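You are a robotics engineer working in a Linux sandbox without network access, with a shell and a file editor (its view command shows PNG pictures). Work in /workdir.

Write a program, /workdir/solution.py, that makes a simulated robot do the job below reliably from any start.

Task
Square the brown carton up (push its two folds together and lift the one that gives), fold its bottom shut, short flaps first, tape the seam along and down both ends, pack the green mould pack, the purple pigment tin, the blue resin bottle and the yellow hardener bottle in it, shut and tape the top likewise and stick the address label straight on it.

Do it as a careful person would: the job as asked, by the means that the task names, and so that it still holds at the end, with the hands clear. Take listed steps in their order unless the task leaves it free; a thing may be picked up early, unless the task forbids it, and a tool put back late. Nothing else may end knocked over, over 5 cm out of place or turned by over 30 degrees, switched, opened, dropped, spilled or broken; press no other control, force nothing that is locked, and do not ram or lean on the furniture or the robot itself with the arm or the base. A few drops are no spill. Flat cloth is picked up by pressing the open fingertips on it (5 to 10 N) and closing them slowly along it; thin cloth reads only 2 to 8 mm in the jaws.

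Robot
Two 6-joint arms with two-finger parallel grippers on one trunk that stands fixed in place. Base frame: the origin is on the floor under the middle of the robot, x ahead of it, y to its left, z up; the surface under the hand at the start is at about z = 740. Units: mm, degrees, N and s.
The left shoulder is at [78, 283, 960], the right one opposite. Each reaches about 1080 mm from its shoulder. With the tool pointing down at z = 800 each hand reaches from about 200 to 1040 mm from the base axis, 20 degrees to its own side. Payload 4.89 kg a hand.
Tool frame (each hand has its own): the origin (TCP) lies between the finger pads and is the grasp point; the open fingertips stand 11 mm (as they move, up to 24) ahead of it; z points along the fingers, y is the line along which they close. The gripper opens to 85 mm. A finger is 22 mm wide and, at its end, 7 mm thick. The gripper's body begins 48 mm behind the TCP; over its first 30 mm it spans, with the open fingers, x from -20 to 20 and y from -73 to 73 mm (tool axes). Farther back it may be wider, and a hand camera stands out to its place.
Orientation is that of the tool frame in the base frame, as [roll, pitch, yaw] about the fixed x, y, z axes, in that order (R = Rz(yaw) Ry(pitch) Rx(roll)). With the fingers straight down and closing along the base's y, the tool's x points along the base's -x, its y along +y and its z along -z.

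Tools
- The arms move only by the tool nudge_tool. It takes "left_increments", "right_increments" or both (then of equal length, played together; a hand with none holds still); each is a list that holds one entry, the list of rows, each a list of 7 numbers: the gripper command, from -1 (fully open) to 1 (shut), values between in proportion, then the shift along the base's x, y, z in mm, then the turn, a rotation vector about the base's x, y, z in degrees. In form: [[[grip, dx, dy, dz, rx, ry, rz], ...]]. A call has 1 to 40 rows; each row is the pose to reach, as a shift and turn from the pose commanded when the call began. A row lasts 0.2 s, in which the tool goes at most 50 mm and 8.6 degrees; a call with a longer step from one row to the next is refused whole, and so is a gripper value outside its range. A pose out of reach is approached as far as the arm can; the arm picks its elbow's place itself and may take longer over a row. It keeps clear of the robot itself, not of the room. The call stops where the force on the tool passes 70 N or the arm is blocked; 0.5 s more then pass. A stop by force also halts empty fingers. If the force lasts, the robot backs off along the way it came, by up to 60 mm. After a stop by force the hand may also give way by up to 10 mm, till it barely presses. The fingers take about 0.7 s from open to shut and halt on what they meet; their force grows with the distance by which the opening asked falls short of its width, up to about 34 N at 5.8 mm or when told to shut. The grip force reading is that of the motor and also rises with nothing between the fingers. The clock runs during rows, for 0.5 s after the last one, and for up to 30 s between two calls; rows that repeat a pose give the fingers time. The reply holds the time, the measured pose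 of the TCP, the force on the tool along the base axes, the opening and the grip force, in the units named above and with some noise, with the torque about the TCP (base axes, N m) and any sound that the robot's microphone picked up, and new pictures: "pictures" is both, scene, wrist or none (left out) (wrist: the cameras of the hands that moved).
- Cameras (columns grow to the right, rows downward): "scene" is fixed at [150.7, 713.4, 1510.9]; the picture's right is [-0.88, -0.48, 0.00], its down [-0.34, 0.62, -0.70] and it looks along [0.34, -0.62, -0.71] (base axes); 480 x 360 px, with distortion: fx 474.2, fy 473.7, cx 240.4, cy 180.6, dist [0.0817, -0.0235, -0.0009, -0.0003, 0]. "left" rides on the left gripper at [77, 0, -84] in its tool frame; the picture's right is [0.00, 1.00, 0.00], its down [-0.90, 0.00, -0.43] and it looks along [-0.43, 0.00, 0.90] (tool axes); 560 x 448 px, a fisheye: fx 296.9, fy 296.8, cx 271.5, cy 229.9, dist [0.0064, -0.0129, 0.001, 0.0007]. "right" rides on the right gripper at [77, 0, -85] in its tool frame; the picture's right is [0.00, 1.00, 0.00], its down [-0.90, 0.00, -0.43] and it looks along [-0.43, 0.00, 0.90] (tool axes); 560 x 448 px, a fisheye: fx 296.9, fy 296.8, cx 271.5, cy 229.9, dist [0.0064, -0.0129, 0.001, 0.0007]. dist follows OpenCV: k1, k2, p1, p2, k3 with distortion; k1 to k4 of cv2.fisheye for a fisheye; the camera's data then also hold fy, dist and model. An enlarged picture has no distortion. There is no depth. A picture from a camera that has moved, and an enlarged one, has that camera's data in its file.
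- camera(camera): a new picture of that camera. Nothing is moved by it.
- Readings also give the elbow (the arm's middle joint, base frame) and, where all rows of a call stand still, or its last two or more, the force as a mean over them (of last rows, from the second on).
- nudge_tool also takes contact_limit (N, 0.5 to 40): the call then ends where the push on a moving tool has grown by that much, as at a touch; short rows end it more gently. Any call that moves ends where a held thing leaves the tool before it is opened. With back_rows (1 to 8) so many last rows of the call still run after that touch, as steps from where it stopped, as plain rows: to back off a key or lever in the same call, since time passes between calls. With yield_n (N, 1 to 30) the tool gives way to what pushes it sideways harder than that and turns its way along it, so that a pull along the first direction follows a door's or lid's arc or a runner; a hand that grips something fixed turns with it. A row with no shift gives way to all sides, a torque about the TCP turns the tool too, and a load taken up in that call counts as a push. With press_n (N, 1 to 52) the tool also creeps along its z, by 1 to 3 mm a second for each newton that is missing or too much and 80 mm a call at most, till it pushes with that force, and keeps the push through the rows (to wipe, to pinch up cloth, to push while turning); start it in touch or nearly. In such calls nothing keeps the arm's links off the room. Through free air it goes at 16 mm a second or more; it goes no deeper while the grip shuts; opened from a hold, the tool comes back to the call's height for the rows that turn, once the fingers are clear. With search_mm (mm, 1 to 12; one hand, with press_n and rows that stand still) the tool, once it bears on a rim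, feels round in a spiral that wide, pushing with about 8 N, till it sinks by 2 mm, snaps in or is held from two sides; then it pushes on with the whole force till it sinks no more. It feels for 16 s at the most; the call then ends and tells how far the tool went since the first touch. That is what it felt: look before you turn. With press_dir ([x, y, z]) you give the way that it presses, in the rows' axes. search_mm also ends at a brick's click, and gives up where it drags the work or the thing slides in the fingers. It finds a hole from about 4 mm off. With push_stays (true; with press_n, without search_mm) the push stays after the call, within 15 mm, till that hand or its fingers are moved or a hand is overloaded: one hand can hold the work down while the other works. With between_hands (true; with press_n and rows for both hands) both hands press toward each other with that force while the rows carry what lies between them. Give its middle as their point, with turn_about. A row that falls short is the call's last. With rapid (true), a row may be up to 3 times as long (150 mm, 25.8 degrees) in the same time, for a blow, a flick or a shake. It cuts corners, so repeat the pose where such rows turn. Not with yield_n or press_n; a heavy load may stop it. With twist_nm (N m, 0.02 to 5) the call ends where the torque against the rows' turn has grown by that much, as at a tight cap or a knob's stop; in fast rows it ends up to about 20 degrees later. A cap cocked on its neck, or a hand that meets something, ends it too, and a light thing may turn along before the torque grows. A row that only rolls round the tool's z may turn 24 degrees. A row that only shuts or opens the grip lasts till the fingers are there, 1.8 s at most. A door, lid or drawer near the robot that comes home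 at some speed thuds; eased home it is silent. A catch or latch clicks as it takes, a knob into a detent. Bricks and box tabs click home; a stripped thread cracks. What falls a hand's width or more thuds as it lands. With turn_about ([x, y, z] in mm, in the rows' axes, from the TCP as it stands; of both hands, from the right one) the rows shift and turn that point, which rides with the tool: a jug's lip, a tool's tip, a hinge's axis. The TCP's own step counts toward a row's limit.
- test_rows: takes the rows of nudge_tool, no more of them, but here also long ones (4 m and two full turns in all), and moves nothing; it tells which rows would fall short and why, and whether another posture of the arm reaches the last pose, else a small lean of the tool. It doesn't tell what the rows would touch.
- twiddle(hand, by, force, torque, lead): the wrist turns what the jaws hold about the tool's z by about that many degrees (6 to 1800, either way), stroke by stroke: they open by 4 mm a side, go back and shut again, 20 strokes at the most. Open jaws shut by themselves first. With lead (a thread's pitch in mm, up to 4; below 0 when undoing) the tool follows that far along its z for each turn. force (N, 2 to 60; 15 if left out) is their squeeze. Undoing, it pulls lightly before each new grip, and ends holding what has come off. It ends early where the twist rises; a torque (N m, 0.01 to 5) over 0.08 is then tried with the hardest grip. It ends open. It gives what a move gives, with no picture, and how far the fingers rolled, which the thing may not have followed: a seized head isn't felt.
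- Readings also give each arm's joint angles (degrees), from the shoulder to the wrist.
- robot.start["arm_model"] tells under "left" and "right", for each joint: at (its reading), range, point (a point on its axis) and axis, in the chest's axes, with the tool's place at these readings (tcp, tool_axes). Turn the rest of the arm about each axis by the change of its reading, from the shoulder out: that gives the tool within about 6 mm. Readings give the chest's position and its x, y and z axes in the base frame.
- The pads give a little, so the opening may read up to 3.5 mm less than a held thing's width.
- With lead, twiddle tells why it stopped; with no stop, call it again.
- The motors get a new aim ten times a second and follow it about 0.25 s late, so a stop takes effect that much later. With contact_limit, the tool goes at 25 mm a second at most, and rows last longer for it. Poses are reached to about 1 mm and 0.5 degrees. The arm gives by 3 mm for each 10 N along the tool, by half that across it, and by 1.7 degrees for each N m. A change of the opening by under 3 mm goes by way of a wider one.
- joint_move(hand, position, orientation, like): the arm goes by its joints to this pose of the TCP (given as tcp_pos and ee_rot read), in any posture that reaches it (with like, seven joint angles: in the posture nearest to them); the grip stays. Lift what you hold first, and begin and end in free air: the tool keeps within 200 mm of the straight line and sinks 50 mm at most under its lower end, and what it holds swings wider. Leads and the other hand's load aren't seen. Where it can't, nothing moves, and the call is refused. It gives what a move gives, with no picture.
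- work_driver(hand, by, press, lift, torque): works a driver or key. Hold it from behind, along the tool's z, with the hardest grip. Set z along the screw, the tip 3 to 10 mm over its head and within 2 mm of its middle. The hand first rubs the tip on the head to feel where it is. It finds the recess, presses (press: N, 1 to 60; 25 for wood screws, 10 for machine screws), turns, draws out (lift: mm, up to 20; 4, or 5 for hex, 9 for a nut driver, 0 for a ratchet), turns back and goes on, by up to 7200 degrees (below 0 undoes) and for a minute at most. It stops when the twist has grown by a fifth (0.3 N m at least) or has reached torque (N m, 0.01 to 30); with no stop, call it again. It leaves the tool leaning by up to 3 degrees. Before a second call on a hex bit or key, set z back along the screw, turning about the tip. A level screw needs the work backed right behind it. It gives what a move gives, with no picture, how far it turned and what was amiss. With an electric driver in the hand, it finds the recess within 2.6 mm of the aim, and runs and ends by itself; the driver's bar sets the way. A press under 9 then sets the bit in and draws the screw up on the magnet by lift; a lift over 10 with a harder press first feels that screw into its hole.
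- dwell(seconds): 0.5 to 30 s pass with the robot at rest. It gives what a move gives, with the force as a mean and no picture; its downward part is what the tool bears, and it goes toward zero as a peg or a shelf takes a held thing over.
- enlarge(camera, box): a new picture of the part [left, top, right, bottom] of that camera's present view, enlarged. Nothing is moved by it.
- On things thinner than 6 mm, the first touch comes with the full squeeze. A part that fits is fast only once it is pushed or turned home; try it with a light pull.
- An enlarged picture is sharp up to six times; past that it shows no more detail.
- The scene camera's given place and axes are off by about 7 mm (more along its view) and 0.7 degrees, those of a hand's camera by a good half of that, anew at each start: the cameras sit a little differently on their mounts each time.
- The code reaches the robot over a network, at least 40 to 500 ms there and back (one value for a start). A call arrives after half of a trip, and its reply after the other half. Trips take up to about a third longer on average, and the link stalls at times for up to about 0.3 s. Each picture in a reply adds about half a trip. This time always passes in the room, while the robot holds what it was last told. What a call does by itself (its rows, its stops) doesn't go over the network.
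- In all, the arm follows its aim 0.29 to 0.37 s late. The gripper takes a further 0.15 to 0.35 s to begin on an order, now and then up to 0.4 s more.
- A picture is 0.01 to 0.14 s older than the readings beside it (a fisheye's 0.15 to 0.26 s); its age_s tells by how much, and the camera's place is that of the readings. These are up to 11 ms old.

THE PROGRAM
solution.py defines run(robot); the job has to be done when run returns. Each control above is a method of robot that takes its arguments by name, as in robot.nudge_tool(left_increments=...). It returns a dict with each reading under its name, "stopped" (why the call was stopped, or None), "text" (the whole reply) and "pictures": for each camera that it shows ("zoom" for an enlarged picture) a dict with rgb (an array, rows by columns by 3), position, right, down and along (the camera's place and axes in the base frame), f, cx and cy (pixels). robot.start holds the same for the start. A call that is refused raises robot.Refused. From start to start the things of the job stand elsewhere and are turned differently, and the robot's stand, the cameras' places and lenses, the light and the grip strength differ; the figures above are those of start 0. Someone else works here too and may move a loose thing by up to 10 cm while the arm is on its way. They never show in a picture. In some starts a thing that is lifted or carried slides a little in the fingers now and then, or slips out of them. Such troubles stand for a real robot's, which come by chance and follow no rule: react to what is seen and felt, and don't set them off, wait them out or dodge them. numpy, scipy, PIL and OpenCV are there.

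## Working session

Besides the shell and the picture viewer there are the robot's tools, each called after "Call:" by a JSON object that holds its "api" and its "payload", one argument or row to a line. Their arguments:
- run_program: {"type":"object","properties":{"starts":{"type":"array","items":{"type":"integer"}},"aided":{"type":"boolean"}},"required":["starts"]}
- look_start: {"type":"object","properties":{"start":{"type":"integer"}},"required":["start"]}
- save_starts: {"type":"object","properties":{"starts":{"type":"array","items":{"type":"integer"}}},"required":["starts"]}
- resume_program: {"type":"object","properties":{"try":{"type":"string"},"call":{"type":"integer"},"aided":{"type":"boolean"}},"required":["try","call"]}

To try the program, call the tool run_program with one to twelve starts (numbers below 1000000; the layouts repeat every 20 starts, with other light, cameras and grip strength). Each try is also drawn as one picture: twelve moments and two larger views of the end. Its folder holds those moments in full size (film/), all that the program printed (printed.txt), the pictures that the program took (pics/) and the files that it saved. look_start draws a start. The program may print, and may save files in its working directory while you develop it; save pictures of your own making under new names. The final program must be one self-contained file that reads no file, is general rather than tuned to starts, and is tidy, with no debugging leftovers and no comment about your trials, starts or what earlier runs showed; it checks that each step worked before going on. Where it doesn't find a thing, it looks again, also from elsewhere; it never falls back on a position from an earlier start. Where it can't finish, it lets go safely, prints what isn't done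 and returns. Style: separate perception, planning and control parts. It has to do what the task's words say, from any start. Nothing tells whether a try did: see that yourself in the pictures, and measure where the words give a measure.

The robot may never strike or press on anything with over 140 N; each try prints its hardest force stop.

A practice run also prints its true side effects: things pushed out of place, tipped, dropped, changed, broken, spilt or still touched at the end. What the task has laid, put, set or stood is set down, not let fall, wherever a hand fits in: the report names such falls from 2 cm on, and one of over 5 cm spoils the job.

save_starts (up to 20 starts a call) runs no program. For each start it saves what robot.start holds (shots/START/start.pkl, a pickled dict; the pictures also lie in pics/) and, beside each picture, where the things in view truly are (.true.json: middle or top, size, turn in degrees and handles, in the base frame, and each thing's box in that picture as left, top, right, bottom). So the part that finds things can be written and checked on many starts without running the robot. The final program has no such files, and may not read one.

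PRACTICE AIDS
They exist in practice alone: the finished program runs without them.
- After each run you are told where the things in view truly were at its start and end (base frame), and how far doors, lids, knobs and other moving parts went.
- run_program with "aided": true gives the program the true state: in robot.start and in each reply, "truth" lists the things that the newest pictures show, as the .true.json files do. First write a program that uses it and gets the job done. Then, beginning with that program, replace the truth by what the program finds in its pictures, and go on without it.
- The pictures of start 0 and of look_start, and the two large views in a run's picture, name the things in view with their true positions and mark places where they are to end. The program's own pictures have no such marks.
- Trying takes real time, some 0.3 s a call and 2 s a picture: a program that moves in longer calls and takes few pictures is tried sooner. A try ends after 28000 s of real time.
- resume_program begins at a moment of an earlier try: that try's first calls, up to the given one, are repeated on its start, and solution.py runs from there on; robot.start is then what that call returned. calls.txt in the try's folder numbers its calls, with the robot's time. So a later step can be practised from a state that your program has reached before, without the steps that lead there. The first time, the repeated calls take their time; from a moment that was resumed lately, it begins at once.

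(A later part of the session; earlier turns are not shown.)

```bash
cd /workdir && sed -n 1,440p plan.py
```

```text
from base import *

# ================================================================ planning: room for the arms

ROOMY, TIGHT = 20.0, 6.0
SLACK = 5.0  # by how much the balls and blocks overstate the true shapes
RESTS = {hand: [Frame((x, y * SIDE[hand], z), DOWN) for x, y, z in ((480, 330, 1100), (450, 480, 1100), (420, 620, 1100), (520, 260, 1250),
                                                                    (330, 760, 1100), (150, 860, 1100))] for hand in HANDS}
RESTING = {hand: [Sweep(hand, [pose], 85) for pose in RESTS[hand][::-1]] for hand in HANDS}


def densify(paths, step, angle):
    """Waypoints of one or both hands, filled in evenly and in step."""
    dense = {hand: [path[0]] for hand, path in paths.items()}
    for k in range(1, len(next(iter(paths.values())))):
        count = max(max(d / step, a / angle) for d, a in (path[k - 1].apart(path[k]) for path in paths.values()))
        count = max(1, int(np.ceil(count - 1e-6)))
        for hand, path in paths.items():
            dense[hand] += [path[k - 1].toward(path[k], i / count) for i in range(1, count)] + [path[k]]
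    return dense


class Motion:
    """Waypoints of one or both hands in named stages, with the jaws' openings and what the hands carry."""

    def __init__(self, openings, loads=None, **stages):
        self.openings, self.loads, self.stages = openings, loads or {}, stages
        self.paths = {hand: [pose for stage in stages.values() for pose in stage[hand]] for hand in openings}
        self.start = {hand: path[0] for hand, path in self.paths.items()}
        self.freight = np.zeros((0, 4))

    def __getitem__(self, stage):
        return self.stages[stage]

    def sweeps(self):
        dense = densify(self.paths, 40, 15)
        return {hand: Sweep(hand, path, self.openings[hand], self.loads.get(hand)) for hand, path in dense.items()}

    def ease(self):
        """The room that the robot leaves itself. An idle arm is taken to be as far out of the way as it can."""
        sweeps, hand = self.sweeps.values(), next(iter(self.sweeps))
        if any(sweep.jumps for sweep in sweeps):
            return -1000.0
        others = [self.sweeps[OTHER[hand]]] if len(sweeps) == 2 else RESTING[OTHER[hand]]
        return 2 * min(*(sweep.ease().min() for sweep in sweeps), best_of(others, lambda other: arm_gap(self.sweeps[hand], other), 23)[1])

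    @property
    def balls(self):
        return np.vstack([sweep.links(2).reshape(-1, 4) for sweep in self.sweeps.values()] + [self.freight])

    def room(self, obstacles):
        return balls_to(self.balls, obstacles, min(self.ease, 45)) if self.ease > -SLACK else self.ease


def roomiest(motions, obstacles, enough=ROOMY):
    motion, room = best_of(motions, lambda motion: motion.room(obstacles), enough)
    motion.margin = room
    return motion


class Series(list):
    """Motions that follow one another."""

    @property
    def margin(self):
        return min(motion.margin for motion in self)

    @property
    def balls(self):
        return np.vstack([motion.balls for motion in self])

    @property
    def start(self):
        return self[0].start

    @property
    def openings(self):
        return self[0].openings


def sparing(planner):
    """A plan that keeps clear of the goods if there is room for one, else one that takes no notice of them.

    A planner's arguments name the things that it may disregard."""
    plan = planner()
    return plan if plan.margin >= 12 else max(plan, planner(*GOODS), key=lambda option: option.margin)


def thin_out(paths, step=47.0, angle=8.3):
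    """Resamples paths evenly, leaving out their start."""
    count = len(next(iter(paths.values())))
    lengths = [max(max(d / step, a / angle) for d, a in (path[k].apart(path[k + 1]) for path in paths.values())) for k in range(count - 1)]
    marks = np.concatenate([[0], np.cumsum(np.maximum(lengths, 1e-6))])
    places = np.interp(np.linspace(0, marks[-1], int(marks[-1]) + 2), marks, np.arange(count)).clip(0, count - 1 - 1e-9)[1:]
    return {hand: [path[int(s)].toward(path[int(s) + 1], s % 1) for s in places] for hand, path in paths.items()}


def joint_line(hand, start, end):
    """Poses along a straight line in joint space."""
    q0, q1 = (joints_for(hand, pose.p, pose.R) for pose in (start, end))
    p, R, _ = arm_at(hand, q0 + (q1 - q0) * np.linspace(0, 1, 13)[1:-1, None])
    return [start, *map(Frame, p, R), end]


def straight_line(hand, start, end):
    return [start.toward(end, part) for part in np.linspace(0, 1, 13)]


def plan_travel(starts, goals, openings, loads, obstacles):
    """A way through free air; a hand without a goal stands still. Returns None if there is none."""
    def motion(paths):
        count = len(next(iter(paths.values())))
        return Motion(openings, loads, way={hand: paths.get(hand, [starts[hand]] * count) for hand in HANDS})

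    first, last = (motion({hand: [poses[hand]] for hand in goals}) for poses in (starts, goals))
    if last.ease <= 0:
        return None
    wanted = min(32.0, first.room(obstacles), last.room(obstacles)) - 2
    rises = ((0, 0), (60, 60), (0, 120), (120, 0), (140, 140), (0, 240), (240, 0), (240, 240))
    ways = (motion({hand: [starts[hand], *line(hand, starts[hand] + rise * Z, goal + fall * Z), goal] for hand, goal in goals.items()})
            for rise, fall in rises for line in (straight_line, joint_line))
    way = roomiest(ways, obstacles, wanted)
    return thin_out({hand: way.paths[hand] for hand in goals}) if way.margin >= min(wanted, 10.0) else None


def plan_trip(starts, goals, openings, loads, obstacles, together):
    """Ways that bring hands to their goals: both at once, or else in turn, or else by way of poses at the sides."""
    trips = [[goals]] * together + [[{hand: goals[hand]} for hand in order] for order in itertools.permutations(goals) if len(goals) > 1 or not together]
    for sides in zip(*(RESTS[hand][2:] for hand in HANDS)):
        wide = dict(zip(HANDS, sides))
        trips += [[{hand: wide[hand]}, {OTHER[hand]: goals[OTHER[hand]]}, {hand: goals.get(hand, wide[hand])}] for hand in HANDS if OTHER[hand] in goals]
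        trips += [[wide, goals]] + [[{hand: wide[hand]}, {OTHER[hand]: wide[OTHER[hand]]}, goals] for hand in HANDS]
    for trip in trips:
        ways, poses = [], dict(starts)
        for leg in trip:
            ways.append(plan_travel(poses, leg, openings, loads, obstacles))
            poses.update(leg)
            if ways[-1] is None:
                break
        else:
            return ways
    raise Failed("there is no free way for the hands")


def plan_rest(hand, present, busy, obstacles):
    """A pose in which a hand is out of the way of the other's motions; its present one if that will do."""
    def room(pose):
        sweep = Sweep(hand, [pose], 85)
        return min(sweep.gaps(obstacles)[0] + 50, ball_gap(sweep.links(2), busy.balls[None])[0], 2 * arm_gap(sweep, busy.sweeps[OTHER[hand]]))

    return best_of([present, *RESTS[hand]], room, 90)[0]


def viewpoint(eye, target, facing, above=8):
    """Tool pose that puts the hand's camera at `eye`, with the target a little above the picture's middle.

    `facing` is the heading from the camera toward the fingers."""
    along, ahead = unit(target - eye), level(facing)
    right = unit(np.cross(ahead + Z * dot(ahead, along), along))
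    return Frame(eye, np.column_stack([right, np.cross(along, right), along]) @ rx(-above)) @ EYE.inverse()


def plan_survey(shift):
    """Poses from which the two hands look over the whole bench."""
    stations = (((330, 270, 1230), (520, 200), 0), ((560, 420, 1220), (600, 130), -70), ((680, 300, 1230), (560, 180), -130),
                ((620, 400, 1180), (620, 250), -20), ((470, 50, 1160), (470, 50), -20), ((420, 330, 1160), (760, 220), 10))

    def pose(hand, eye, target, facing):
        mirror = vec(1, SIDE[hand], 1)
        return viewpoint((eye + shift) * mirror, vec(*target, TABLE) * mirror, facing * SIDE[hand])

    return [{"left": pose("left", *stations[i]), "right": pose("right", *stations[j])} for i, j in enumerate((0, 1, 2, 4, 3, 5))]


def plan_look(hand, target, bearing, obstacles, reaches=(230, 170, 110), rise=290):
    """A pose from which a hand looks down on a point, from about a bearing."""
    def pose(bearing, reach, twist):
        return viewpoint(target + reach * level(bearing) + rise * Z, target, bearing + 180 + twist)

    return roomiest((Motion({hand: 85}, view={hand: [pose(bearing + off, reach, twist)]})
                     for reach in reaches for off in (0, 12, -12, 25, -25) for twist in (0, 30, -30)), obstacles, 40)


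def plan_end_looks(carton, obstacles):
    """Looks of the left hand at the carton's far end and of the right hand at its near end."""
    return [plan_look(hand, carton.wall(wall) @ (25 * Z), carton.wall(wall).yaw + 20, obstacles, (140, 115, 90), 200) for hand, wall in zip(HANDS, (0, 2))]


def joined(looks):
    """The looks for which there is room, as one if the hands can take them at the same time."""
    looks = [look for look in looks if look.margin > TIGHT]
    if len(looks) < 2:
        return looks
    both = Motion(dict.fromkeys(HANDS, 85), view={hand: path for look in looks for hand, path in look.paths.items()})
    return [both] if both.ease > TIGHT else looks


# ================================================================ planning: making up the carton


SLIDE = 125.0  # how far the carton slides toward the lifting hand as it opens


def squaring(flat, holder, lifter, height):
    """One hand backs the fold that stays down, the other squeezes the rising fold and lifts it past upright."""
    def hold(y, z, tilt=8):
        return flat @ fingertip(vec(0, STAYING_FOLD + y, z + 0.6), rz(90) @ leaning(tilt), 40, -1)

    def lift(y, z):
        return flat @ fingertip(vec(0, RISING_FOLD + y, z + 0.6 + height * np.interp(z, (20, 60), (1, 0))), rz(90) @ leaning(-8), 40, 1)

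    def arc(angle, radius, lead=0):
        return lift(130 - SLIDE * (1 - cos(min(angle, 90))) - radius * cos(angle) + lead, 4 + radius * sin(angle))

    def backing(angle, squeeze):
        tilt = np.interp(angle, (55, 107), (8, 42))
        z = 0.6 + 22 * sin(tilt) + np.interp(angle, (60, 100), (0, 4))
        wall = (z - 4) / np.tan(np.radians(angle)) if angle > 65 else 0
        return hold(1 - SLIDE * (1 - cos(min(angle, 90))) - squeeze + np.interp(angle, (60, 90), (0, 2)) - wall, z, tilt)

    def rising(steps):
        return {holder: [backing(*step) for step in steps],
                lifter: [arc(angle, np.interp(angle, (30, 70, 90, 107), (134, 132, 130, 129)), squeeze) for angle, squeeze in steps]}

    last, out = backing(107, 0), flat.R[:, 1]
    aside = Frame(last.p + 130 * out + 220 * Z, hold(0, 0, 25).R)
    motion = Motion({holder: 40, lifter: 40},
                    down={holder: [hold(9, 100), hold(9, 14)], lifter: [lift(-9, 100), lift(-9, 14)]},
                    squeeze={holder: [hold(y, 3.6) for y in (9, 1, -11)], lifter: [lift(y, 8) for y in (-9, -1, 11)]},
                    open=rising([(8, 11), (14, 10), (20, 7), (30, 3)]),
                    rise=rising([(40, 1)] + [(angle, 0) for angle in (50, 60, 70, 80, 90, 99, 107)]),
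                    hand_over={holder: [last, last + 7 * out + 14 * Z, last + 30 * out + 70 * Z, aside], lifter: [arc(110, 128, 1)] * 4},
                    over={holder: [aside] * 3, lifter: [arc(116, 129, 4), arc(123, 130, 8), arc(129, 131, 10)]},
                    press={holder: [aside], lifter: [arc(142, 131, 10)]},
                    back={holder: [aside] * 6, lifter: [arc(125, 131, 8), arc(115, 132, 6), arc(105, 133, 4), arc(95, 135, 2), arc(88, 150), arc(88, 190)]})
    motion.holder, motion.lifter, motion.freight = holder, lifter, squared(flat).hull().balls(4) + (0, 0, 0, -4)
    return motion


def plan_squaring(flat, obstacles, height=0.0):
    """`height` raises the place at which the lifting fingers meet their fold."""
    return roomiest((squaring(flat, hand, OTHER[hand], height) for hand in HANDS), obstacles)


def squared(flat):
    """The carton as it lies after squaring, described from its bottom."""
    return Carton(flat @ Frame((0, 78 - SLIDE, HALF[LONG] + BOARD), ry(-90) @ rz(90)))


def plan_drag(point, opening, balls, start, goal, obstacles):
    """The fingertips of one hand press on a point of a thing, which has the shape of some balls, and slide it."""
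    places = [start.toward(goal, part) @ start.inverse() for part in (0.25, 0.5, 0.75, 1)]

    def dragging(hand, yaw):
        grip = fingertip(point, rz(start.yaw + yaw) @ DOWN, opening)
        motion = Motion({hand: opening}, down={hand: [grip + 110 * Z, grip + 12 * Z]},
                        slide={hand: [place @ grip for place in places]}, up={hand: [places[-1] @ grip + 110 * Z]})
        motion.hand, motion.goal, motion.freight = hand, goal, np.vstack([carried(place @ start, balls) for place in places[1:]])
        return motion

    return roomiest((dragging(hand, yaw) for hand in HANDS for yaw in (0, 90, -90, 180)), obstacles)


def plan_flat_drag(flat, goal, obstacles):
    return plan_drag(flat.p + 9 * Z, 85, flat_block(Frame()).balls(2), flat, goal, obstacles)


def slides_freely(balls, start, goal, obstacles):
    """Whether a thing keeps clear of obstacles on its way, or at least comes no nearer to them."""
    first, *gaps = (balls_to(carried(start.toward(goal, part), balls), obstacles) for part in (0, 0.3, 0.6, 1))
    return min(gaps) >= min(first - 1, 10)


def plan_flat_place(bench, enough=8):
    """The flat carton's place if it can be squared and taken up there, or else the nearest such place to which it can slide."""
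    obstacles, rim = bench.obstacles("carton", *GOODS), flat_block(Frame()).balls(2)

    def room(goal):
        if not slides_freely(rim, bench.flat, goal, obstacles):
            return -np.inf
        margin = plan_squaring(goal, obstacles).margin
        if margin < TIGHT or not bench.supports(goal @ patch((-60, 60), (-150, 150), 0)):
            return min(margin, 0)
        return min(margin, plan_carry(squared(goal), squared(goal), obstacles).margin)

    if room(bench.flat) >= enough:
        return bench.flat
    moves = itertools.product(range(-90, 91, 15), range(-90, 91, 15), (0, -12, 12, -24, 24))
    moves = sorted(moves, key=lambda move: np.hypot(*move[:2]) + 3 * abs(move[2]))
    return best_of((moved(bench.flat, move) for move in moves[:400]), room, 18)[0]


class Carry:
    """Both hands squeeze a pair of walls, the left one `wall`, and carry the carton to a new pose."""

    def __init__(self, start, goal, wall, pitch, tilt):
        self.start, self.goal, self.grip = start, goal, Frame(start.frame.p, rz(start.wall(wall).yaw - 90))
        self.end = goal.frame @ start.frame.inverse() @ self.grip
        self.yaw = wrap(heading(self.end.R[:, 1]) - heading(self.grip.R[:, 1]))
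        self.roll = rotvec(self.grip.R.T @ rz(-self.yaw) @ self.end.R)[1]
        self.sides = {hand: Frame(R=ry(pitch - self.roll / 2) @ rz(90 * SIDE[hand])) for hand in HANDS}
        self.touch = fingertip(X * (HALF[wall % 2] + BOARD), leaning(tilt), 60, -1)

    @property
    def squares(self):
        """Whether the fingertips lie across the carton's folds, so that the squeeze keeps it square."""
        return abs(dot((self.grip @ self.sides["left"]).R[:, 1], self.start.frame.R[:, 2])) < cos(17)

    def hands(self, *steps):
        """The hands' poses for poses of the carton, each with the gap to its walls."""
        return {hand: [pose @ side @ (self.touch + gap * X) for pose, gap in steps] for hand, side in self.sides.items()}

    def motion(self, height):
        grip, end, hands = self.grip, self.end, self.hands
        hull = self.start.hull()
        hull = Block(grip.inverse() @ hull.frame, 2 * hull.half)
        corners, balls = hull.corners(), hull.balls(6)

        def aloft(part):
            R = rz(self.yaw * part) @ grip.R @ ry(self.roll * part)
            return Frame((*(grip.p + (end.p - grip.p) * part)[:2], max(height, TABLE + 14 - (corners @ R[2]).min())), R)

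        flight = [aloft(part) for part in np.linspace(0, 1, 10)] + [end + 6 * Z]
        motion = Motion({hand: 60 for hand in HANDS}, near=hands((grip + 90 * Z, 35), (grip, 16)), squeeze=hands((grip, -3.5)),
                        carry=hands(*((pose, -3.5) for pose in flight)), off=hands((end, 16)), away=hands((end + 110 * Z, 40)))
        motion.freight, motion.goal = np.vstack([carried(pose, balls) for pose in flight[::2]]), self.goal
        return motion


def room_at_ends(carries, obstacles):
    """For each of some carries, the room that the hands have where they take hold and where they let go."""
    ends = [carry.hands((carry.grip, 16), (carry.end, 16)) for carry in carries]
    sweeps = [Sweep(hand, [pose for end in ends for pose in end[hand]], 60) for hand in HANDS]
    return np.min([np.minimum(2 * sweep.ease(), sweep.gaps(obstacles, ROOMY + 5)) for sweep in sweeps], 0).reshape(-1, 2).min(1)


def plan_carry(start, goal, obstacles):
    """The best carry by a pair of walls that are upright at both its ends."""
    walls = [k for k in range(0, 4, 2 if start.gapes else 1)
             if max(abs(carton.wall(k).R[2, 0]) for carton in (start, goal)) < 0.5 and start.wall(k).R[1, 0] > -0.5]
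    walls.sort(key=lambda k: -start.wall(k).R[1, 0] - goal.wall(k).R[1, 0])
    carries = [Carry(start, goal, wall, pitch, tilt) for tilt in (25, 35) for wall in walls for pitch in (10, 0, 20, -8, -15, -22, 30)]
    carries = [carry for carry in carries if carry.squares]
    best = None
    for room, carry in sorted(zip(room_at_ends(carries, obstacles), carries), key=lambda option: -option[0]):
        if best and (best.margin >= min(room - 1, ROOMY) or room < 0):
            break
        motion = roomiest(map(carry.motion, (0, 900, 955) if room > 0 else (0,)), obstacles, min(room - 1, ROOMY))
        best = motion if best is None or motion.margin > best.margin else best
    return best


def plan_shift(bench, room_there):
    """The nearest place to which the carton can be carried and at which `room_there` gives a good margin, or None."""
    start, obstacles = bench.carton, bench.obstacles("carton")

    def room(goal):
        if not bench.supports(goal.frame @ patch((-90, 90), (-60, 60))) or balls_to(goal.hull().balls(), obstacles) < 5:
            return -np.inf
        bench.put_carton(goal)
        margin = room_there()
        bench.put_carton(start)
        return min(margin, plan_carry(start, goal, obstacles).margin) if margin > 0 else margin

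    moves = sorted(itertools.product(range(-120, 121, 20), range(-120, 121, 20), (0,)), key=lambda move: np.hypot(*move[:2]))
    goal, margin = best_of((start.changed(frame=moved(start.frame, move)) for move in moves[1:]), room, 14, 60)
    return goal if margin > 2 else None


def plan_carries(start, routes, obstacles):
    """The carries along the best of several series of places."""
    def carries(route):
        series = Series()
        for before, after in zip([start, *route], route):
            series.append(plan_carry(before, after, obstacles))
            if series.margin < 0:
                break
        return series

    return best_of(map(carries, routes), lambda series: series.margin, 15)[0]


def plan_standing_up(tube, spot, obstacles):
    """The carries by which the squared carton comes to stand bottom up at the work spot."""
    def standing(place, yaw):
        return Carton(on_table(*place[:2], yaw)).set_down()

    def lying(place, yaw):
        return tube.changed(frame=Frame((*place[:2], tube.frame.p[2]), rz(yaw - tube.frame.yaw) @ tube.frame.R))

    side, here = np.sign(sin(tube.frame.yaw)), tube.frame.p
    ends = [standing(spot.p, spot.yaw + half) for half in (0, 180)]
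    middles = [(place, side * 90 + yaw) for place in (spot.p, (spot.p + here) / 2, here) for yaw in (0, -20, 20)]
    routes = [[end] for end in ends if abs(wrap(end.frame.yaw - tube.frame.yaw)) < 35]
    routes += [[standing(*middle), end] for middle in middles for end in ends if abs(wrap(middle[1] - tube.frame.yaw)) < 60]
    routes += [[standing(place, yaw), standing(place, yaw + 0.6 * wrap(end.frame.yaw - yaw)), end] for place, yaw in middles[::3] for end in ends]
    routes += [[lying(*middle), standing(*middle), end] for middle in middles[:3] for end in ends]
    return plan_carries(tube, routes, obstacles)


def plan_turning_over(carton, spot, obstacles):
    """The two quarter turns that bring the carton's other end up at a spot."""
    start = on_table(*carton.frame.p[:2], carton.frame.yaw)

    def route(way, ahead):
        return [carton.changed(frame=start.toward(spot, part) @ Frame(X * shift, ry(180 * way * part))).set_down() for part, shift in ((0.5, ahead), (1, 0))]

    return plan_carries(carton, (route(way, ahead) for way in (1, -1) for ahead in (25, 0, 55, -30)), obstacles)


def flap_push(carton, wall, angle, reach, tilt, opening, gap=0):
    """Tool pose whose fingers bear on a flap's outer face, `reach` from its hinge."""
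    R, out, along = leaning(tilt), vec(cos(angle), 0, sin(angle)), vec(-sin(angle), 0, cos(angle))
    hinge = Z * HINGE[wall % 2] + out * BOARD
    if angle < -tilt:
        return carton.wall(wall) @ fingertip(hinge + FLAP * along + (FLAP - reach) * R[:, 2] + gap * R[:, 0], R, opening, -1)
    return carton.wall(wall) @ fingertip(hinge + reach * along + out * (gap + 11 * abs(out @ R[:, 0])), R, opening)


def folding(carton, left):
    """Both hands fold a pair of flaps in, far enough to stay when they spring back."""
    walls, short = {"left": left, "right": (left + 2) % 4}, left % 2 == SHORT
    opening, first = 14 if short else 60, min(carton.upper[list(walls.values())]) - 4

    def poses(angles, gap=0):
        return {hand: [flap_push(carton, wall, angle, 48 if short else np.interp(angle, (30, 84), (50, 40)),
                                 np.interp(angle, *(((60, 120), (15, 10)) if short else ((-40, 0), (42, 30)))), opening, gap)
                       for angle in angles] for hand, wall in walls.items()}

    def raised(stage, up, out):
        return {hand: [path[0] + up * Z + out * carton.wall(walls[hand]).R[:, 0]] for hand, path in stage.items()}

    middle, last, rest = (100, 160, 65) if short else (45, 93, 25)
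    first = min(first, rest)
    beside = poses([first], 14)
    return Motion({hand: opening for hand in HANDS}, above=raised(beside, 70, 0 if short else 40), beside=beside,
                  fold=poses([*np.arange(first, middle, 14), middle]), crease=poses(np.linspace(middle, last, 6)[1:]),
                  back=poses(np.linspace(last, rest, 7)[1:]), away=raised(poses([rest]), 100, 40 if short else 70))
```

```bash
cd /workdir && sed -n 440,876p plan.py
```

```text
                  back=poses(np.linspace(last, rest, 7)[1:]), away=raised(poses([rest]), 100, 40 if short else 70))


def plan_folding(carton, kind, obstacles):
    return roomiest((folding(carton, left) for left in ((0, 2) if kind == SHORT else (1,))), obstacles)


def splaying(carton):
    """Both hands bend the long flaps outward, out of the way of the packing."""
    def poses(angles, gap=0, rise=0):
        def pose(angle):
            R, inward = leaning(15), vec(-cos(angle), 0, sin(angle))
            return fingertip(Z * (HINGE[LONG] + rise) + 48 * vec(sin(angle), 0, cos(angle)) + inward * (gap + 11 * abs(inward @ R[:, 0])), R, 60)
        return {hand: [carton.wall(wall) @ pose(angle) for angle in angles] for hand, wall in zip(HANDS, (1, 3))}

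    return Motion({hand: 60 for hand in HANDS}, above=poses([0], 12, 50), inside=poses([0], 12), bend=poses([0, 15, 30, 45, 60, 75, 90, 100, 110]),
                  back=poses([90, 75, 60]), clear=poses([50], 10), away=poses([50], 10, 80))


# ================================================================ planning: taping

FAR_TILT, NEAR_TILTS, CUT_TILTS = -5, (58, 56, 54), (50, 44, 38, 33, 28)


def gun_pose(carton, x, z, tilt):
    """The gun with its roller on the seam's line, ready to roll toward -x."""
    R = rz(-90) @ ry(90) @ rz(tilt)
    return carton.frame @ Frame(vec(x, 0, z) - R @ ROLLER, R)


def tape_route(first, last):
    """Stations of the roller: x, z, the gun's tilt, the slope of the surface's normal from upright, the force.

    The gun's tilt goes from `first` at the far end to `last` at the near end."""
    wall, top = END + ROLLER_RADIUS, TOP + ROLLER_RADIUS

    def along(xs):
        return [(x, top, np.interp(x, (-80, -40, 0, 40, 88), (last, 42, 25, 10, first)), 0, np.interp(x, (-80, -20), (5.5, 9))) for x in xs]

    return dict(near=[(wall + 30, 60, first, 90, 0), (wall + 15, -2, first, 90, 0)],
                up=[(wall, z, first, 90, 4.5) for z in (-2, 10, 22, 34)],
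                corner=[(wall, TOP - 6, first, 90, 4.5)] + [(END + 12 * sin(a), TOP + 12 * cos(a), first, a, 4) for a in (90, 60, 30, 0)],
                held=along((88, 72, 56, 40)), free=along((24, 8, -8, -24, -42, -60, -78)), edge=along((-92,)),
                hop=[(x, z, last, 0, 0) for x, z in ((-104, top), (-112, 58), (-116, 46), (-116, 33))],
                down=[(-wall, z, last, -90, 5) for z in (33, 24, 15, 6, -3)],
                cut=[(-wall, -3, tilt, -90, 3.5) for tilt in CUT_TILTS],
                off=[(-wall - 30, -3, 45, -90, 0), (-wall - 40, 70, 45, -90, 0)])


def holding(carton, x, pitch, yaw):
    """The left hand's poses, with its openings, as it comes down on both long flaps and shuts them."""
    return [(carton.frame @ fingertip(vec(x, 0, z), ry(pitch) @ rz(yaw) @ DOWN, opening), opening)
            for z, opening in ((135, 85), (85, 85), (78, 70), (68, 56), (58, 44), (49, 44))]


def plan_taping(carton, grip, obstacles):
    """The gun's motion, and the left hand's holds at the near and at the far end while it rolls."""
    loads = {"right": carried(grip.inverse(), GUN_BALLS)}

    def gun(route, *stages):
        return [gun_pose(carton, *station[:3]) @ grip for stage in stages for station in route[stage][::2] + route[stage][-1:]]

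    def with_hold(path, x, pitch, yaw):
        hold = holding(carton, x, pitch, yaw)
        motion = Motion({"left": 70, "right": 22}, loads, roll={"left": [hold[0][0]] + [hold[-1][0]] * len(path), "right": path[:1] + path})
        motion.hold = hold
        return motion

    def best_hold(path, x, pitches):
        return roomiest((with_hold(path, x, pitch, yaw) for yaw in (0, 180) for pitch in pitches), obstacles)

    def ending(tilt):
        route = tape_route(FAR_TILT, tilt)
        motion = best_hold(gun(route, "off", "cut", "down", "hop", "edge"), 60, (0, 10, -10))
        motion.route = route
        return motion

    last = best_of(map(ending, NEAR_TILTS), lambda motion: motion.margin, 15)[0]
    return Series([best_hold(gun(last.route, "near", "up", "corner", "held"), -55, (-10, -20, 0)),
                   roomiest([Motion({"right": 22}, loads, roll={"right": gun(last.route, "free")})], obstacles), last])


def tipped(gun, angle):
    """The gun with its handle raised by an angle and its head still on the table."""
    head = vec(141, -18, -GUN_HEIGHT)
    return gun @ Frame(head, ry(angle)) @ Frame(-head)


def pivoting(gun, grip, angles):
    """Tool poses that keep the grip's orientation while the gun pivots in the jaws with its head on the table."""
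    return [Frame(tipped(gun, angle) @ HANDLE, grip.R) for angle in angles]


def plan_gun_pick(gun, obstacles):
    """The right hand takes the handle with its camera toward the head; the jaws may turn the gun a little."""
    def picking(tilt, skew):
        grip = gun @ Frame(HANDLE, rz(skew) @ leaning(-tilt))
        turned = gun @ Frame(HANDLE, rz(skew)) - gun.R @ rz(skew) @ HANDLE
        inward, pivot = unit((COLUMN["right"] - grip.p) * (1, 1, 0)), pivoting(turned, grip, np.linspace(0, 32 - tilt, 3)[1:])
        motion = Motion({"right": 60}, down={"right": [grip + 130 * Z + 15 * inward, grip + 45 * Z, grip]},
                        pivot={"right": [*pivot, pivot[-1] + 55 * Z]}, up={"right": [grip + 190 * Z + 40 * inward]})
        motion.hand, motion.tilt, motion.grip, motion.gun = "right", tilt, grip, turned
        motion.freight = np.vstack([carried(turned + rise * Z, GUN_BALLS) for rise in (0, 40)]) if skew else motion.freight
        return motion

    straight = roomiest((picking(tilt, 0) for tilt in (15, 22, 28, 8)), obstacles)
    if straight.ease >= TIGHT and straight.margin > 3:
        return straight
    return roomiest((picking(tilt, skew) for skew in (0, -7, 7, -14, 14, -20, 20) for tilt in (15, 22, 28)), obstacles, 12)


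def end_grip(gun, R):
    """Tool pose whose jaws hold the end of the gun's handle."""
    return Frame(gun @ HANDLE_END, R) @ Frame(-12 * Z)


def hanging_gun(half):
    """The room that the gun may take in the tool's frame as it hangs from jaws that are turned by 0 or 180 against it."""
    guns = [tipped(Frame(), angle) for angle in (75, 90, 105)]
    return np.vstack([carried(end_grip(gun, rz(half) @ DOWN).inverse() @ gun, GUN_BALLS) for gun in guns])


LAYING_ANGLES = vec(75, 66, 55, 40, 25, 12, 0)


def plan_gun_laying(hand, half, home, bench, obstacles):
    """The hanging gun is swung a little, set on its head and drawn out until it lies ready, at or near its home."""
    def laying(place, tilt):
        guns = [tipped(place, angle) + 0.4 * angle * place.R[:, 0] for angle in LAYING_ANGLES]

        def pose(gun, tilt):
            return end_grip(gun, place.R @ ry(-tilt) @ rz(half) @ DOWN)

        motion = Motion({hand: 50}, swing={hand: [pose(guns[0], lean) + rise * Z for lean, rise in ((0, 130), (tilt - 42, 45), (tilt, 40))]},
                        draw={hand: [pose(gun, tilt) for gun in guns]}, up={hand: [pose(guns[-1], tilt) + 130 * Z]})
        swung = [tipped(place, angle) for angle in (90, 105)]
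        swung = [gun + (guns[0] @ HANDLE_END - gun @ HANDLE_END) + 45 * Z for gun in swung]
        motion.gun, motion.freight = place, np.vstack([carried(gun, GUN_BALLS) for gun in swung + guns])
        return motion

    def room(motion):
        margin = motion.room(obstacles) if bench.supports(motion.gun @ [ROLL, ROLLER]) else -np.inf
        return min(margin, 2 * plan_gun_pick(motion.gun, obstacles).margin) if margin > 0 else margin

    moves = sorted(itertools.product(range(-120, 121, 30), range(-120, 121, 30), range(-45, 46, 15)), key=lambda move: np.hypot(*move[:2]) + 2 * abs(move[2]))
    motion, margin = best_of((laying(moved(home, move), tilt) for move in moves[:300] for tilt in (28, 15)), room, 12, 200)
    motion.margin = margin
    return motion


def plan_gun_lift(hand, half, gun, obstacles):
    """A hand takes the fallen gun by the end of its handle and lifts it until it hangs."""
    across, slant = rz(heading(gun.R[:, 1]) - 90), np.degrees(np.arcsin(gun.R[2, 1]))

    def lifting(tilt, height):
        grip = end_grip(gun, across @ rx(slant * (abs(slant) > 25)) @ ry(tilt) @ rz(half) @ DOWN)
        grip += Z * max(0, TABLE + 4 - (grip @ patch((-11, 11), (-25, 25), tip_reach(22)))[:, 2].min())
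        inward = unit((COLUMN[hand] - grip.p) * (1, 1, 0))
        top = Frame(grip.p + height * Z + (height - 300) / 2 * inward, across @ rz(half) @ DOWN)
        motion = Motion({hand: 50}, down={hand: [grip @ Frame(-50 * Z) + 90 * Z, grip @ Frame(-50 * Z), grip]},
                        up={hand: [grip + 60 * Z, Frame(grip.p + 280 * Z, top.R), top]})
        motion.hand, motion.half, motion.freight = hand, half, carried(top, hanging_gun(half))
        return motion

    options = itertools.product((0, 15, -15, 30, -30, 45, -45), (340, 420, 500))
    return roomiest(itertools.starmap(lifting, options), obstacles + gun_blocks(gun)[:1], 12)


def plan_gun_fetch(home, bench, obstacles):
    """The lift of the fallen gun, with the motion that lays it down as its `lay`."""
    def fetching(hand, half):
        motion = plan_gun_lift(hand, half, bench.gun, obstacles)
        if motion.margin > -SLACK:
            motion.lay = plan_gun_laying(hand, half, home, bench, obstacles)
            motion.margin, motion.freight = min(motion.margin, motion.lay.margin), np.vstack([motion.freight, motion.lay.balls])
        return motion

    return best_of((fetching(hand, half) for hand in HANDS for half in (180, 0)), lambda motion: motion.margin, 6)[0]


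def plan_gun_drag(bench, obstacles):
    """The drag that brings the fallen gun to the nearest place where there is room for the left hand at its handle."""
    gun, core = bench.gun, GUN_BALLS * (1, 1, 1, 0.6)

    def drag(goal):
        return plan_drag(gun @ ROLL + GUN_HEIGHT * Z, 16, core, gun, goal, obstacles)

    def room(goal):
        if not bench.supports(goal @ ROLL) or not slides_freely(GUN_BALLS, gun, goal, obstacles):
            return -np.inf
        margin = max(plan_gun_lift("left", half, goal, obstacles).margin for half in (180, 0))
        return min(margin, 3 * drag(goal).margin) if margin > 0 else margin

    moves = sorted(itertools.product(range(-240, 241, 30), range(-240, 241, 30), (0,)), key=lambda move: np.hypot(*move[:2]))
    return drag(best_of((moved(gun, move) for move in moves[1:]), room, 12, 100)[0] or gun)


# ================================================================ planning: goods and label


# Grips of the goods: the fingers' tilt from the item's axis, the slope from upright along which they come near,
# and their shift along the item as a share of its height.
STANDING_GRIPS = ((3, 0), (20, 20), (-20, 20), (35, 35), (-35, 35), (40, 75), (-40, 75))
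RAISING_GRIPS = ((50, 15), (-40, 15))
LYING_GRIPS = [(side * tilt, slope, shift) for shift in (0, -0.36, 0.2) for side in (1, -1)
               for tilt, slope in ((90, 0), (70, 0), (110, 0), (130, 40), (145, 65), (35, 65))]


def goods_grip(item, tilt):
    deeper = item.width * np.interp(abs(tilt), (35, 40, 90), (0, 0.125, 0.25))
    return fingertip(Z * (item.height - item.depth + 3), rz(90) @ leaning(-tilt), item.width) @ Frame(deeper * Z)


def picking(item, foot, hand, tilt, slope, shift=0):
    """The way to an item that is to be taken or set down."""
    grip = goods_grip(item, tilt) + shift * item.height * Z
    pose = foot @ grip
    out = unit(-pose.R[:, 2] * (1, 1, 0))
    near = 45 * (out * sin(slope) + Z * cos(slope))
    far = near + (85 + 50 * (foot.p[2] > TABLE + 1)) * (out * sin(slope / 2) + Z * cos(slope / 2))
    motion = Motion({hand: item.width + 16}, down={hand: [pose + far, pose + near, pose]})
    motion.hand, motion.grip, motion.foot, motion.tilt, motion.manner = hand, grip, foot, tilt, (hand, tilt, slope, shift)
    motion.freight = np.vstack([item.balls(foot + rise) for rise in (near / 2, near, (near + far) / 2)])
    return motion


def plan_pick(item, foot, grips, obstacles, hands=HANDS):
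    def twist(option):
        pose = foot.turned(option[1]) @ goods_grip(item, 0)
        return abs(joints_for(option[0], pose.p, pose.R)[5]) + 400 * (option[0] == "left")

    options = sorted(itertools.product(hands, range(0, 360, 15 if stands(foot) and not item.square else 90)), key=twist)
    return roomiest((picking(item, foot.turned(yaw), hand, *grip) for grip in grips for hand, yaw in options
                     if stands(foot) or foot.turned(yaw).R[2, 1] * np.sign(grip[0]) < -0.9), obstacles)


def plan_packing_pick(item, foot, obstacles):
    return plan_pick(item, foot, [(item.tilt, item.tilt - 3)], obstacles)


def plan_parking_pick(item, foot, obstacles, hands=HANDS):
    """Any grip of a standing item; of a lying one, if there is room, a grip in which it can be stood up."""
    pick = plan_pick(item, foot, STANDING_GRIPS if stands(foot) else RAISING_GRIPS, obstacles, hands)
    return pick if stands(foot) or pick.margin > 3 else plan_pick(item, foot, LYING_GRIPS, obstacles, hands)


def plan_put(item, bench, hand, yaws=(0, 180)):
    """The way of a held item to the free place in the carton that is nearest to its own."""
    carton, obstacles = bench.carton, bench.obstacles()
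    packed = [other.block(foot) for other, foot in bench.goods.items() if other is not item and bench.inside(other)]
    swept = np.sqrt(FLAP ** 2 - (HINGE[SHORT] - FLOOR - item.height) ** 2) if not item.lean else 5
    limit = vec(HALF[SHORT] - swept, HALF[LONG] - 0.5) - item.width / 2

    def putting(x, y, yaw):
        lean = np.sign(x) * item.lean * (abs(x) > 30)
        edge = -np.sign(lean) * item.width / 2 * X
        feet = [carton.frame @ Frame(vec(x * part, y * part, FLOOR + z) + edge, ry(-lean)) @ Frame(-edge, rz(yaw))
                for z, part in ((185, 0.6), (88, 0.85), (0, 1))]
        motion = Motion({hand: item.width + 10}, down={hand: [foot @ goods_grip(item, item.tilt) for foot in feet]})
        motion.hand, motion.yaw, motion.foot = hand, yaw, carton.frame @ Frame((x, y, FLOOR - 1), rz(yaw))
        return motion

    def room(motion):
        free = balls_to(item.balls(motion.foot), packed)
        return min(free, motion.room(obstacles) + 2) if free > 0 else free - 10

    steps = (0, -3, 3, -6, 6, *range(-132, 133, 12))
    places = sorted({tuple(np.clip(vec(x, y) + item.place, -limit, limit)) for x in steps for y in steps}, key=lambda place: norm(vec(*place) - item.place))
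    return best_of((putting(*place, yaw) for place in places for yaw in yaws), room, 4, 40)[0]


def plan_parking(item, pick, bench, spot, busy):
    """The way down to a free place for an item, clear of some motions and good for taking it from there."""
    obstacles, low = bench.obstacles(item), busy.balls
    carton = upright(spot, SPLAYED)
    later, low = bench.obstacles(item, "carton") + [carton.hull()], low[low[:, 2] - low[:, 3] < TABLE + 140]
    here = (*item.middle(pick.foot)[:2], pick.foot.yaw)
    start = on_table(*here) if abs(pick.tilt) < 60 else item.lying(*here).turned(180 * (pick.tilt < 0))

    def room(place):
        block = item.block(place)
        if not bench.supports(block.corners()):
            return -np.inf
        free = min(0.5 * balls_to(low, [block]), balls_to(item.balls(place), obstacles + later[-1:]) - 15)
        if free > 3:
            free = min(free, picking(item, place, *pick.manner).room(obstacles))
        if free > 3 and stands(place):
            return min(free, picking(item, place, pick.hand, item.tilt, 0).room(later))
        return min(free, plan_pick(item, place, RAISING_GRIPS, obstacles).margin) if free > 3 else free

    moves = itertools.product(range(-400, 401, 20), range(-400, 401, 20), (0, 90, -90, 180))
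    moves = sorted(moves, key=lambda move: np.hypot(*move[:2]) + abs(move[2]))
    place, margin = best_of((moved(start, move) for move in moves), room, 18, 4000)
    require(margin > 3, f"there is no room to move the {item} aside")
    return picking(item, place, *pick.manner)


def pinching(slope, roll):
    """Fingers along +x and sloping down, closing across a sheet."""
    return ry(slope - 90) @ rz(roll) @ DOWN


def plan_peeling(label, obstacles):
    """The right hand pinches the label's free end and draws it off the feeder.

    The fingers point at the line about which that end bends up, and draw back as they shut, so as not to push on its edge."""
    def peeling(slope, roll):
        def pinch(opening):
            R, gap = pinching(slope, roll), np.sqrt(LABEL_PART ** 2 - opening ** 2 / 4) - PINCH - opening / 30
            return label @ fingertip(vec(LABEL_PART - 50, 0, LABEL_HEIGHT) - gap * R[:, 2], R, opening)

        openings, back = np.linspace(2 * LABEL_PART * sin(slope) + 8, 0, 7), -label.R[:, 0]
        poses = list(map(pinch, openings))
        motion = Motion({"right": openings[0]}, near={"right": [poses[0] + 45 * back + 62 * Z, poses[0] + 40 * back]}, pinch={"right": poses},
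                        draw={"right": [poses[-1] + 65 * back + 3 * Z]}, up={"right": [poses[-1] + 75 * back + 125 * Z]})
        motion.roll, motion.steps = roll, list(zip(poses, openings))
        return motion

    return roomiest((peeling(slope, roll) for slope in (25, 30, 35, 40) for roll in (90, -90)), obstacles)


DABS = [(10, 180), (0, 180), (10, 0), (20, 180)]  # pitch and yaw of the fingers that press the label on


def label_place(carton, side):
    return carton.frame @ Frame((0, 33 * side, TOP))


def dab(place, x, z, pitch, yaw):
    return place @ fingertip(vec(x, 0, z), ry(pitch) @ rz(yaw) @ DOWN, 20)


def plan_labelling(carton, roll, obstacles, seat=Frame()):
    """The right hand lays the label down from its far end; the left one holds it and the carton while the right lets go."""
    def labelling(side, slope, *lean):
        place, overhang = label_place(carton, side), LABEL_PART - PINCH

        def lay(x, z):
            tool = place @ fingertip(vec(x, 0, z) - overhang * vec(cos(slope), 0, -sin(slope)), pinching(slope, roll), 0)
            return pinched_label(tool) @ (pinched_label(tool) @ seat).inverse() @ tool

        arc = [lay(50 - 66 * cos(angle), 66 * sin(angle)) for angle in (46, 38, 25, 12, 4, 1)]
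        out = [arc[-1] + place.R @ vec(x, 0, z) for x, z in ((-13, 2), (-26, 4), (-36, 30), (-46, 64))]
        aside = dab(place, 60, 150, *lean) + place.R[:, 1] * 100
        motion = Motion({"left": 20, "right": 16}, lay={"left": [aside] * 7, "right": [lay(0, 110), *arc]},
                        press={"left": [dab(place, 17, z, *lean) for z in (70, 8)], "right": arc[-1:] * 2},
                        out={"left": [dab(place, 17, 0, *lean)] * len(out), "right": out})
        motion.side = side
        return motion

    return roomiest((labelling(side, slope, *lean) for side in (-1, 1) for slope in (32, 38) for lean in DABS), obstacles)


def plan_smoothing(carton, side, obstacles):
    """The left hand presses each part of the label on."""
    def smoothing(*lean):
        place = label_place(carton, side)
        return Motion({"left": 20}, above={"left": [dab(place, 0, 130, *lean)]},
                      dabs={"left": [dab(place, x * LABEL_PART, 8, *lean) for x in (1, 0, -1)]})

    return roomiest(itertools.starmap(smoothing, DABS), obstacles)


# ================================================================ planning: the work spot


def bottom_up(spot, upper=OPEN):
    return Carton(spot, upper).set_down()


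def upright(spot, upper=OPEN):
    return Carton(spot, upper, SHUT).set_down()


def closing_steps(bench, carton):
    """Planners for the motions that shut and tape the carton's upper end."""
    folded = carton.changed(upper=FOLDED).blocks()
    return [lambda *without: plan_taping(carton, USUAL_GRIP, bench.obstacles("carton", "gun", *without)),
            lambda *without: plan_gun_pick(bench.gun, bench.obstacles("carton", "gun", *without) + folded),
            lambda *without: plan_folding(carton, SHORT, bench.obstacles("carton", *without)),
            lambda *without: plan_folding(carton, LONG, bench.obstacles("carton", *without))]


def steps_before_packing(bench, bottom_spot, top_spot):
    return [lambda *without: plan_turning_over(bottom_up(bottom_spot, SHUT), top_spot, bench.obstacles("carton", *without)),
            lambda *without: roomiest([splaying(upright(top_spot))], bench.obstacles("carton", *without)),
            *closing_steps(bench, bottom_up(bottom_spot))]


def steps_at_top_spot(bench, spot):
    return [*closing_steps(bench, upright(spot, SPLAYED)), *steps_before_packing(bench, spot, spot)[:2],
            lambda *without: plan_peeling(bench.label, bench.obstacles("carton", "label", *without) + upright(spot, SHUT).blocks()),
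            lambda *without: plan_labelling(upright(spot), 90, bench.obstacles("carton", "label", *without))]


def plan_spot(bench, steps_at, wish):
    """A place on the table near a wished one that has room for some steps, and few goods in the way."""
    order, best = list(range(len(steps_at(wish)))), 0

    def room(spot):
        nonlocal best
        steps, margin = steps_at(spot), np.inf
        for k in list(order):
            margin = min(margin, steps[k](*GOODS).margin)
            if margin <= best + 0.5:
                order.insert(0, order.pop(order.index(k)))
                return -np.inf
        best = margin
        return margin

    def cost(spot):
        zone = Block(spot @ Frame(10 * X), (290, 290, 100), 40)
        crowd = sum(zone.distance(foot.p) < item.width / 2 for item, foot in bench.goods.items())
        return norm(spot.p - wish.p) + 2.5 * abs(spot.yaw - wish.yaw) + 60 * crowd

    obstacles, outline = bench.obstacles("carton", *GOODS), Block(Frame((0, 0, 50)), (220, 170, 100)).balls(5)
    spots = [on_table(x, y, yaw) for x in range(390, 700, 25) for y in range(-95, 230, 25) for yaw in range(-45, 46, 15)]
    spots = (spot for spot in sorted(spots, key=cost)
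             if bench.supports(spot @ patch((-100, 100), (-70, 70))) and balls_to(carried(spot, outline), obstacles) > 0)
    spot, margin = best_of(itertools.islice(spots, 400), room, 14, 200)
    require(margin > 2, "there is no room on the table to work on the carton")
    return spot


def plan_spots(bench):
    """Where the carton's bottom is shut, and where it is packed and its top is shut."""
    top_spot = plan_spot(bench, lambda spot: steps_at_top_spot(bench, spot), on_table(515, 30))
    return plan_spot(bench, lambda spot: steps_before_packing(bench, spot, top_spot), top_spot), top_spot


def plan_making_up(bench, flat, spot):
    """The motions that bring the flat carton to its place, square it and stand it on the work spot."""
    planners = [lambda *without: plan_squaring(flat, bench.obstacles("carton", *without)),
                lambda *without: plan_standing_up(squared(flat), spot, bench.obstacles("carton", *without))]
    if flat is not bench.flat:
        planners.append(lambda *without: plan_flat_drag(bench.flat, flat, bench.obstacles("carton", *without)))
    return Series(map(sparing, planners))
```

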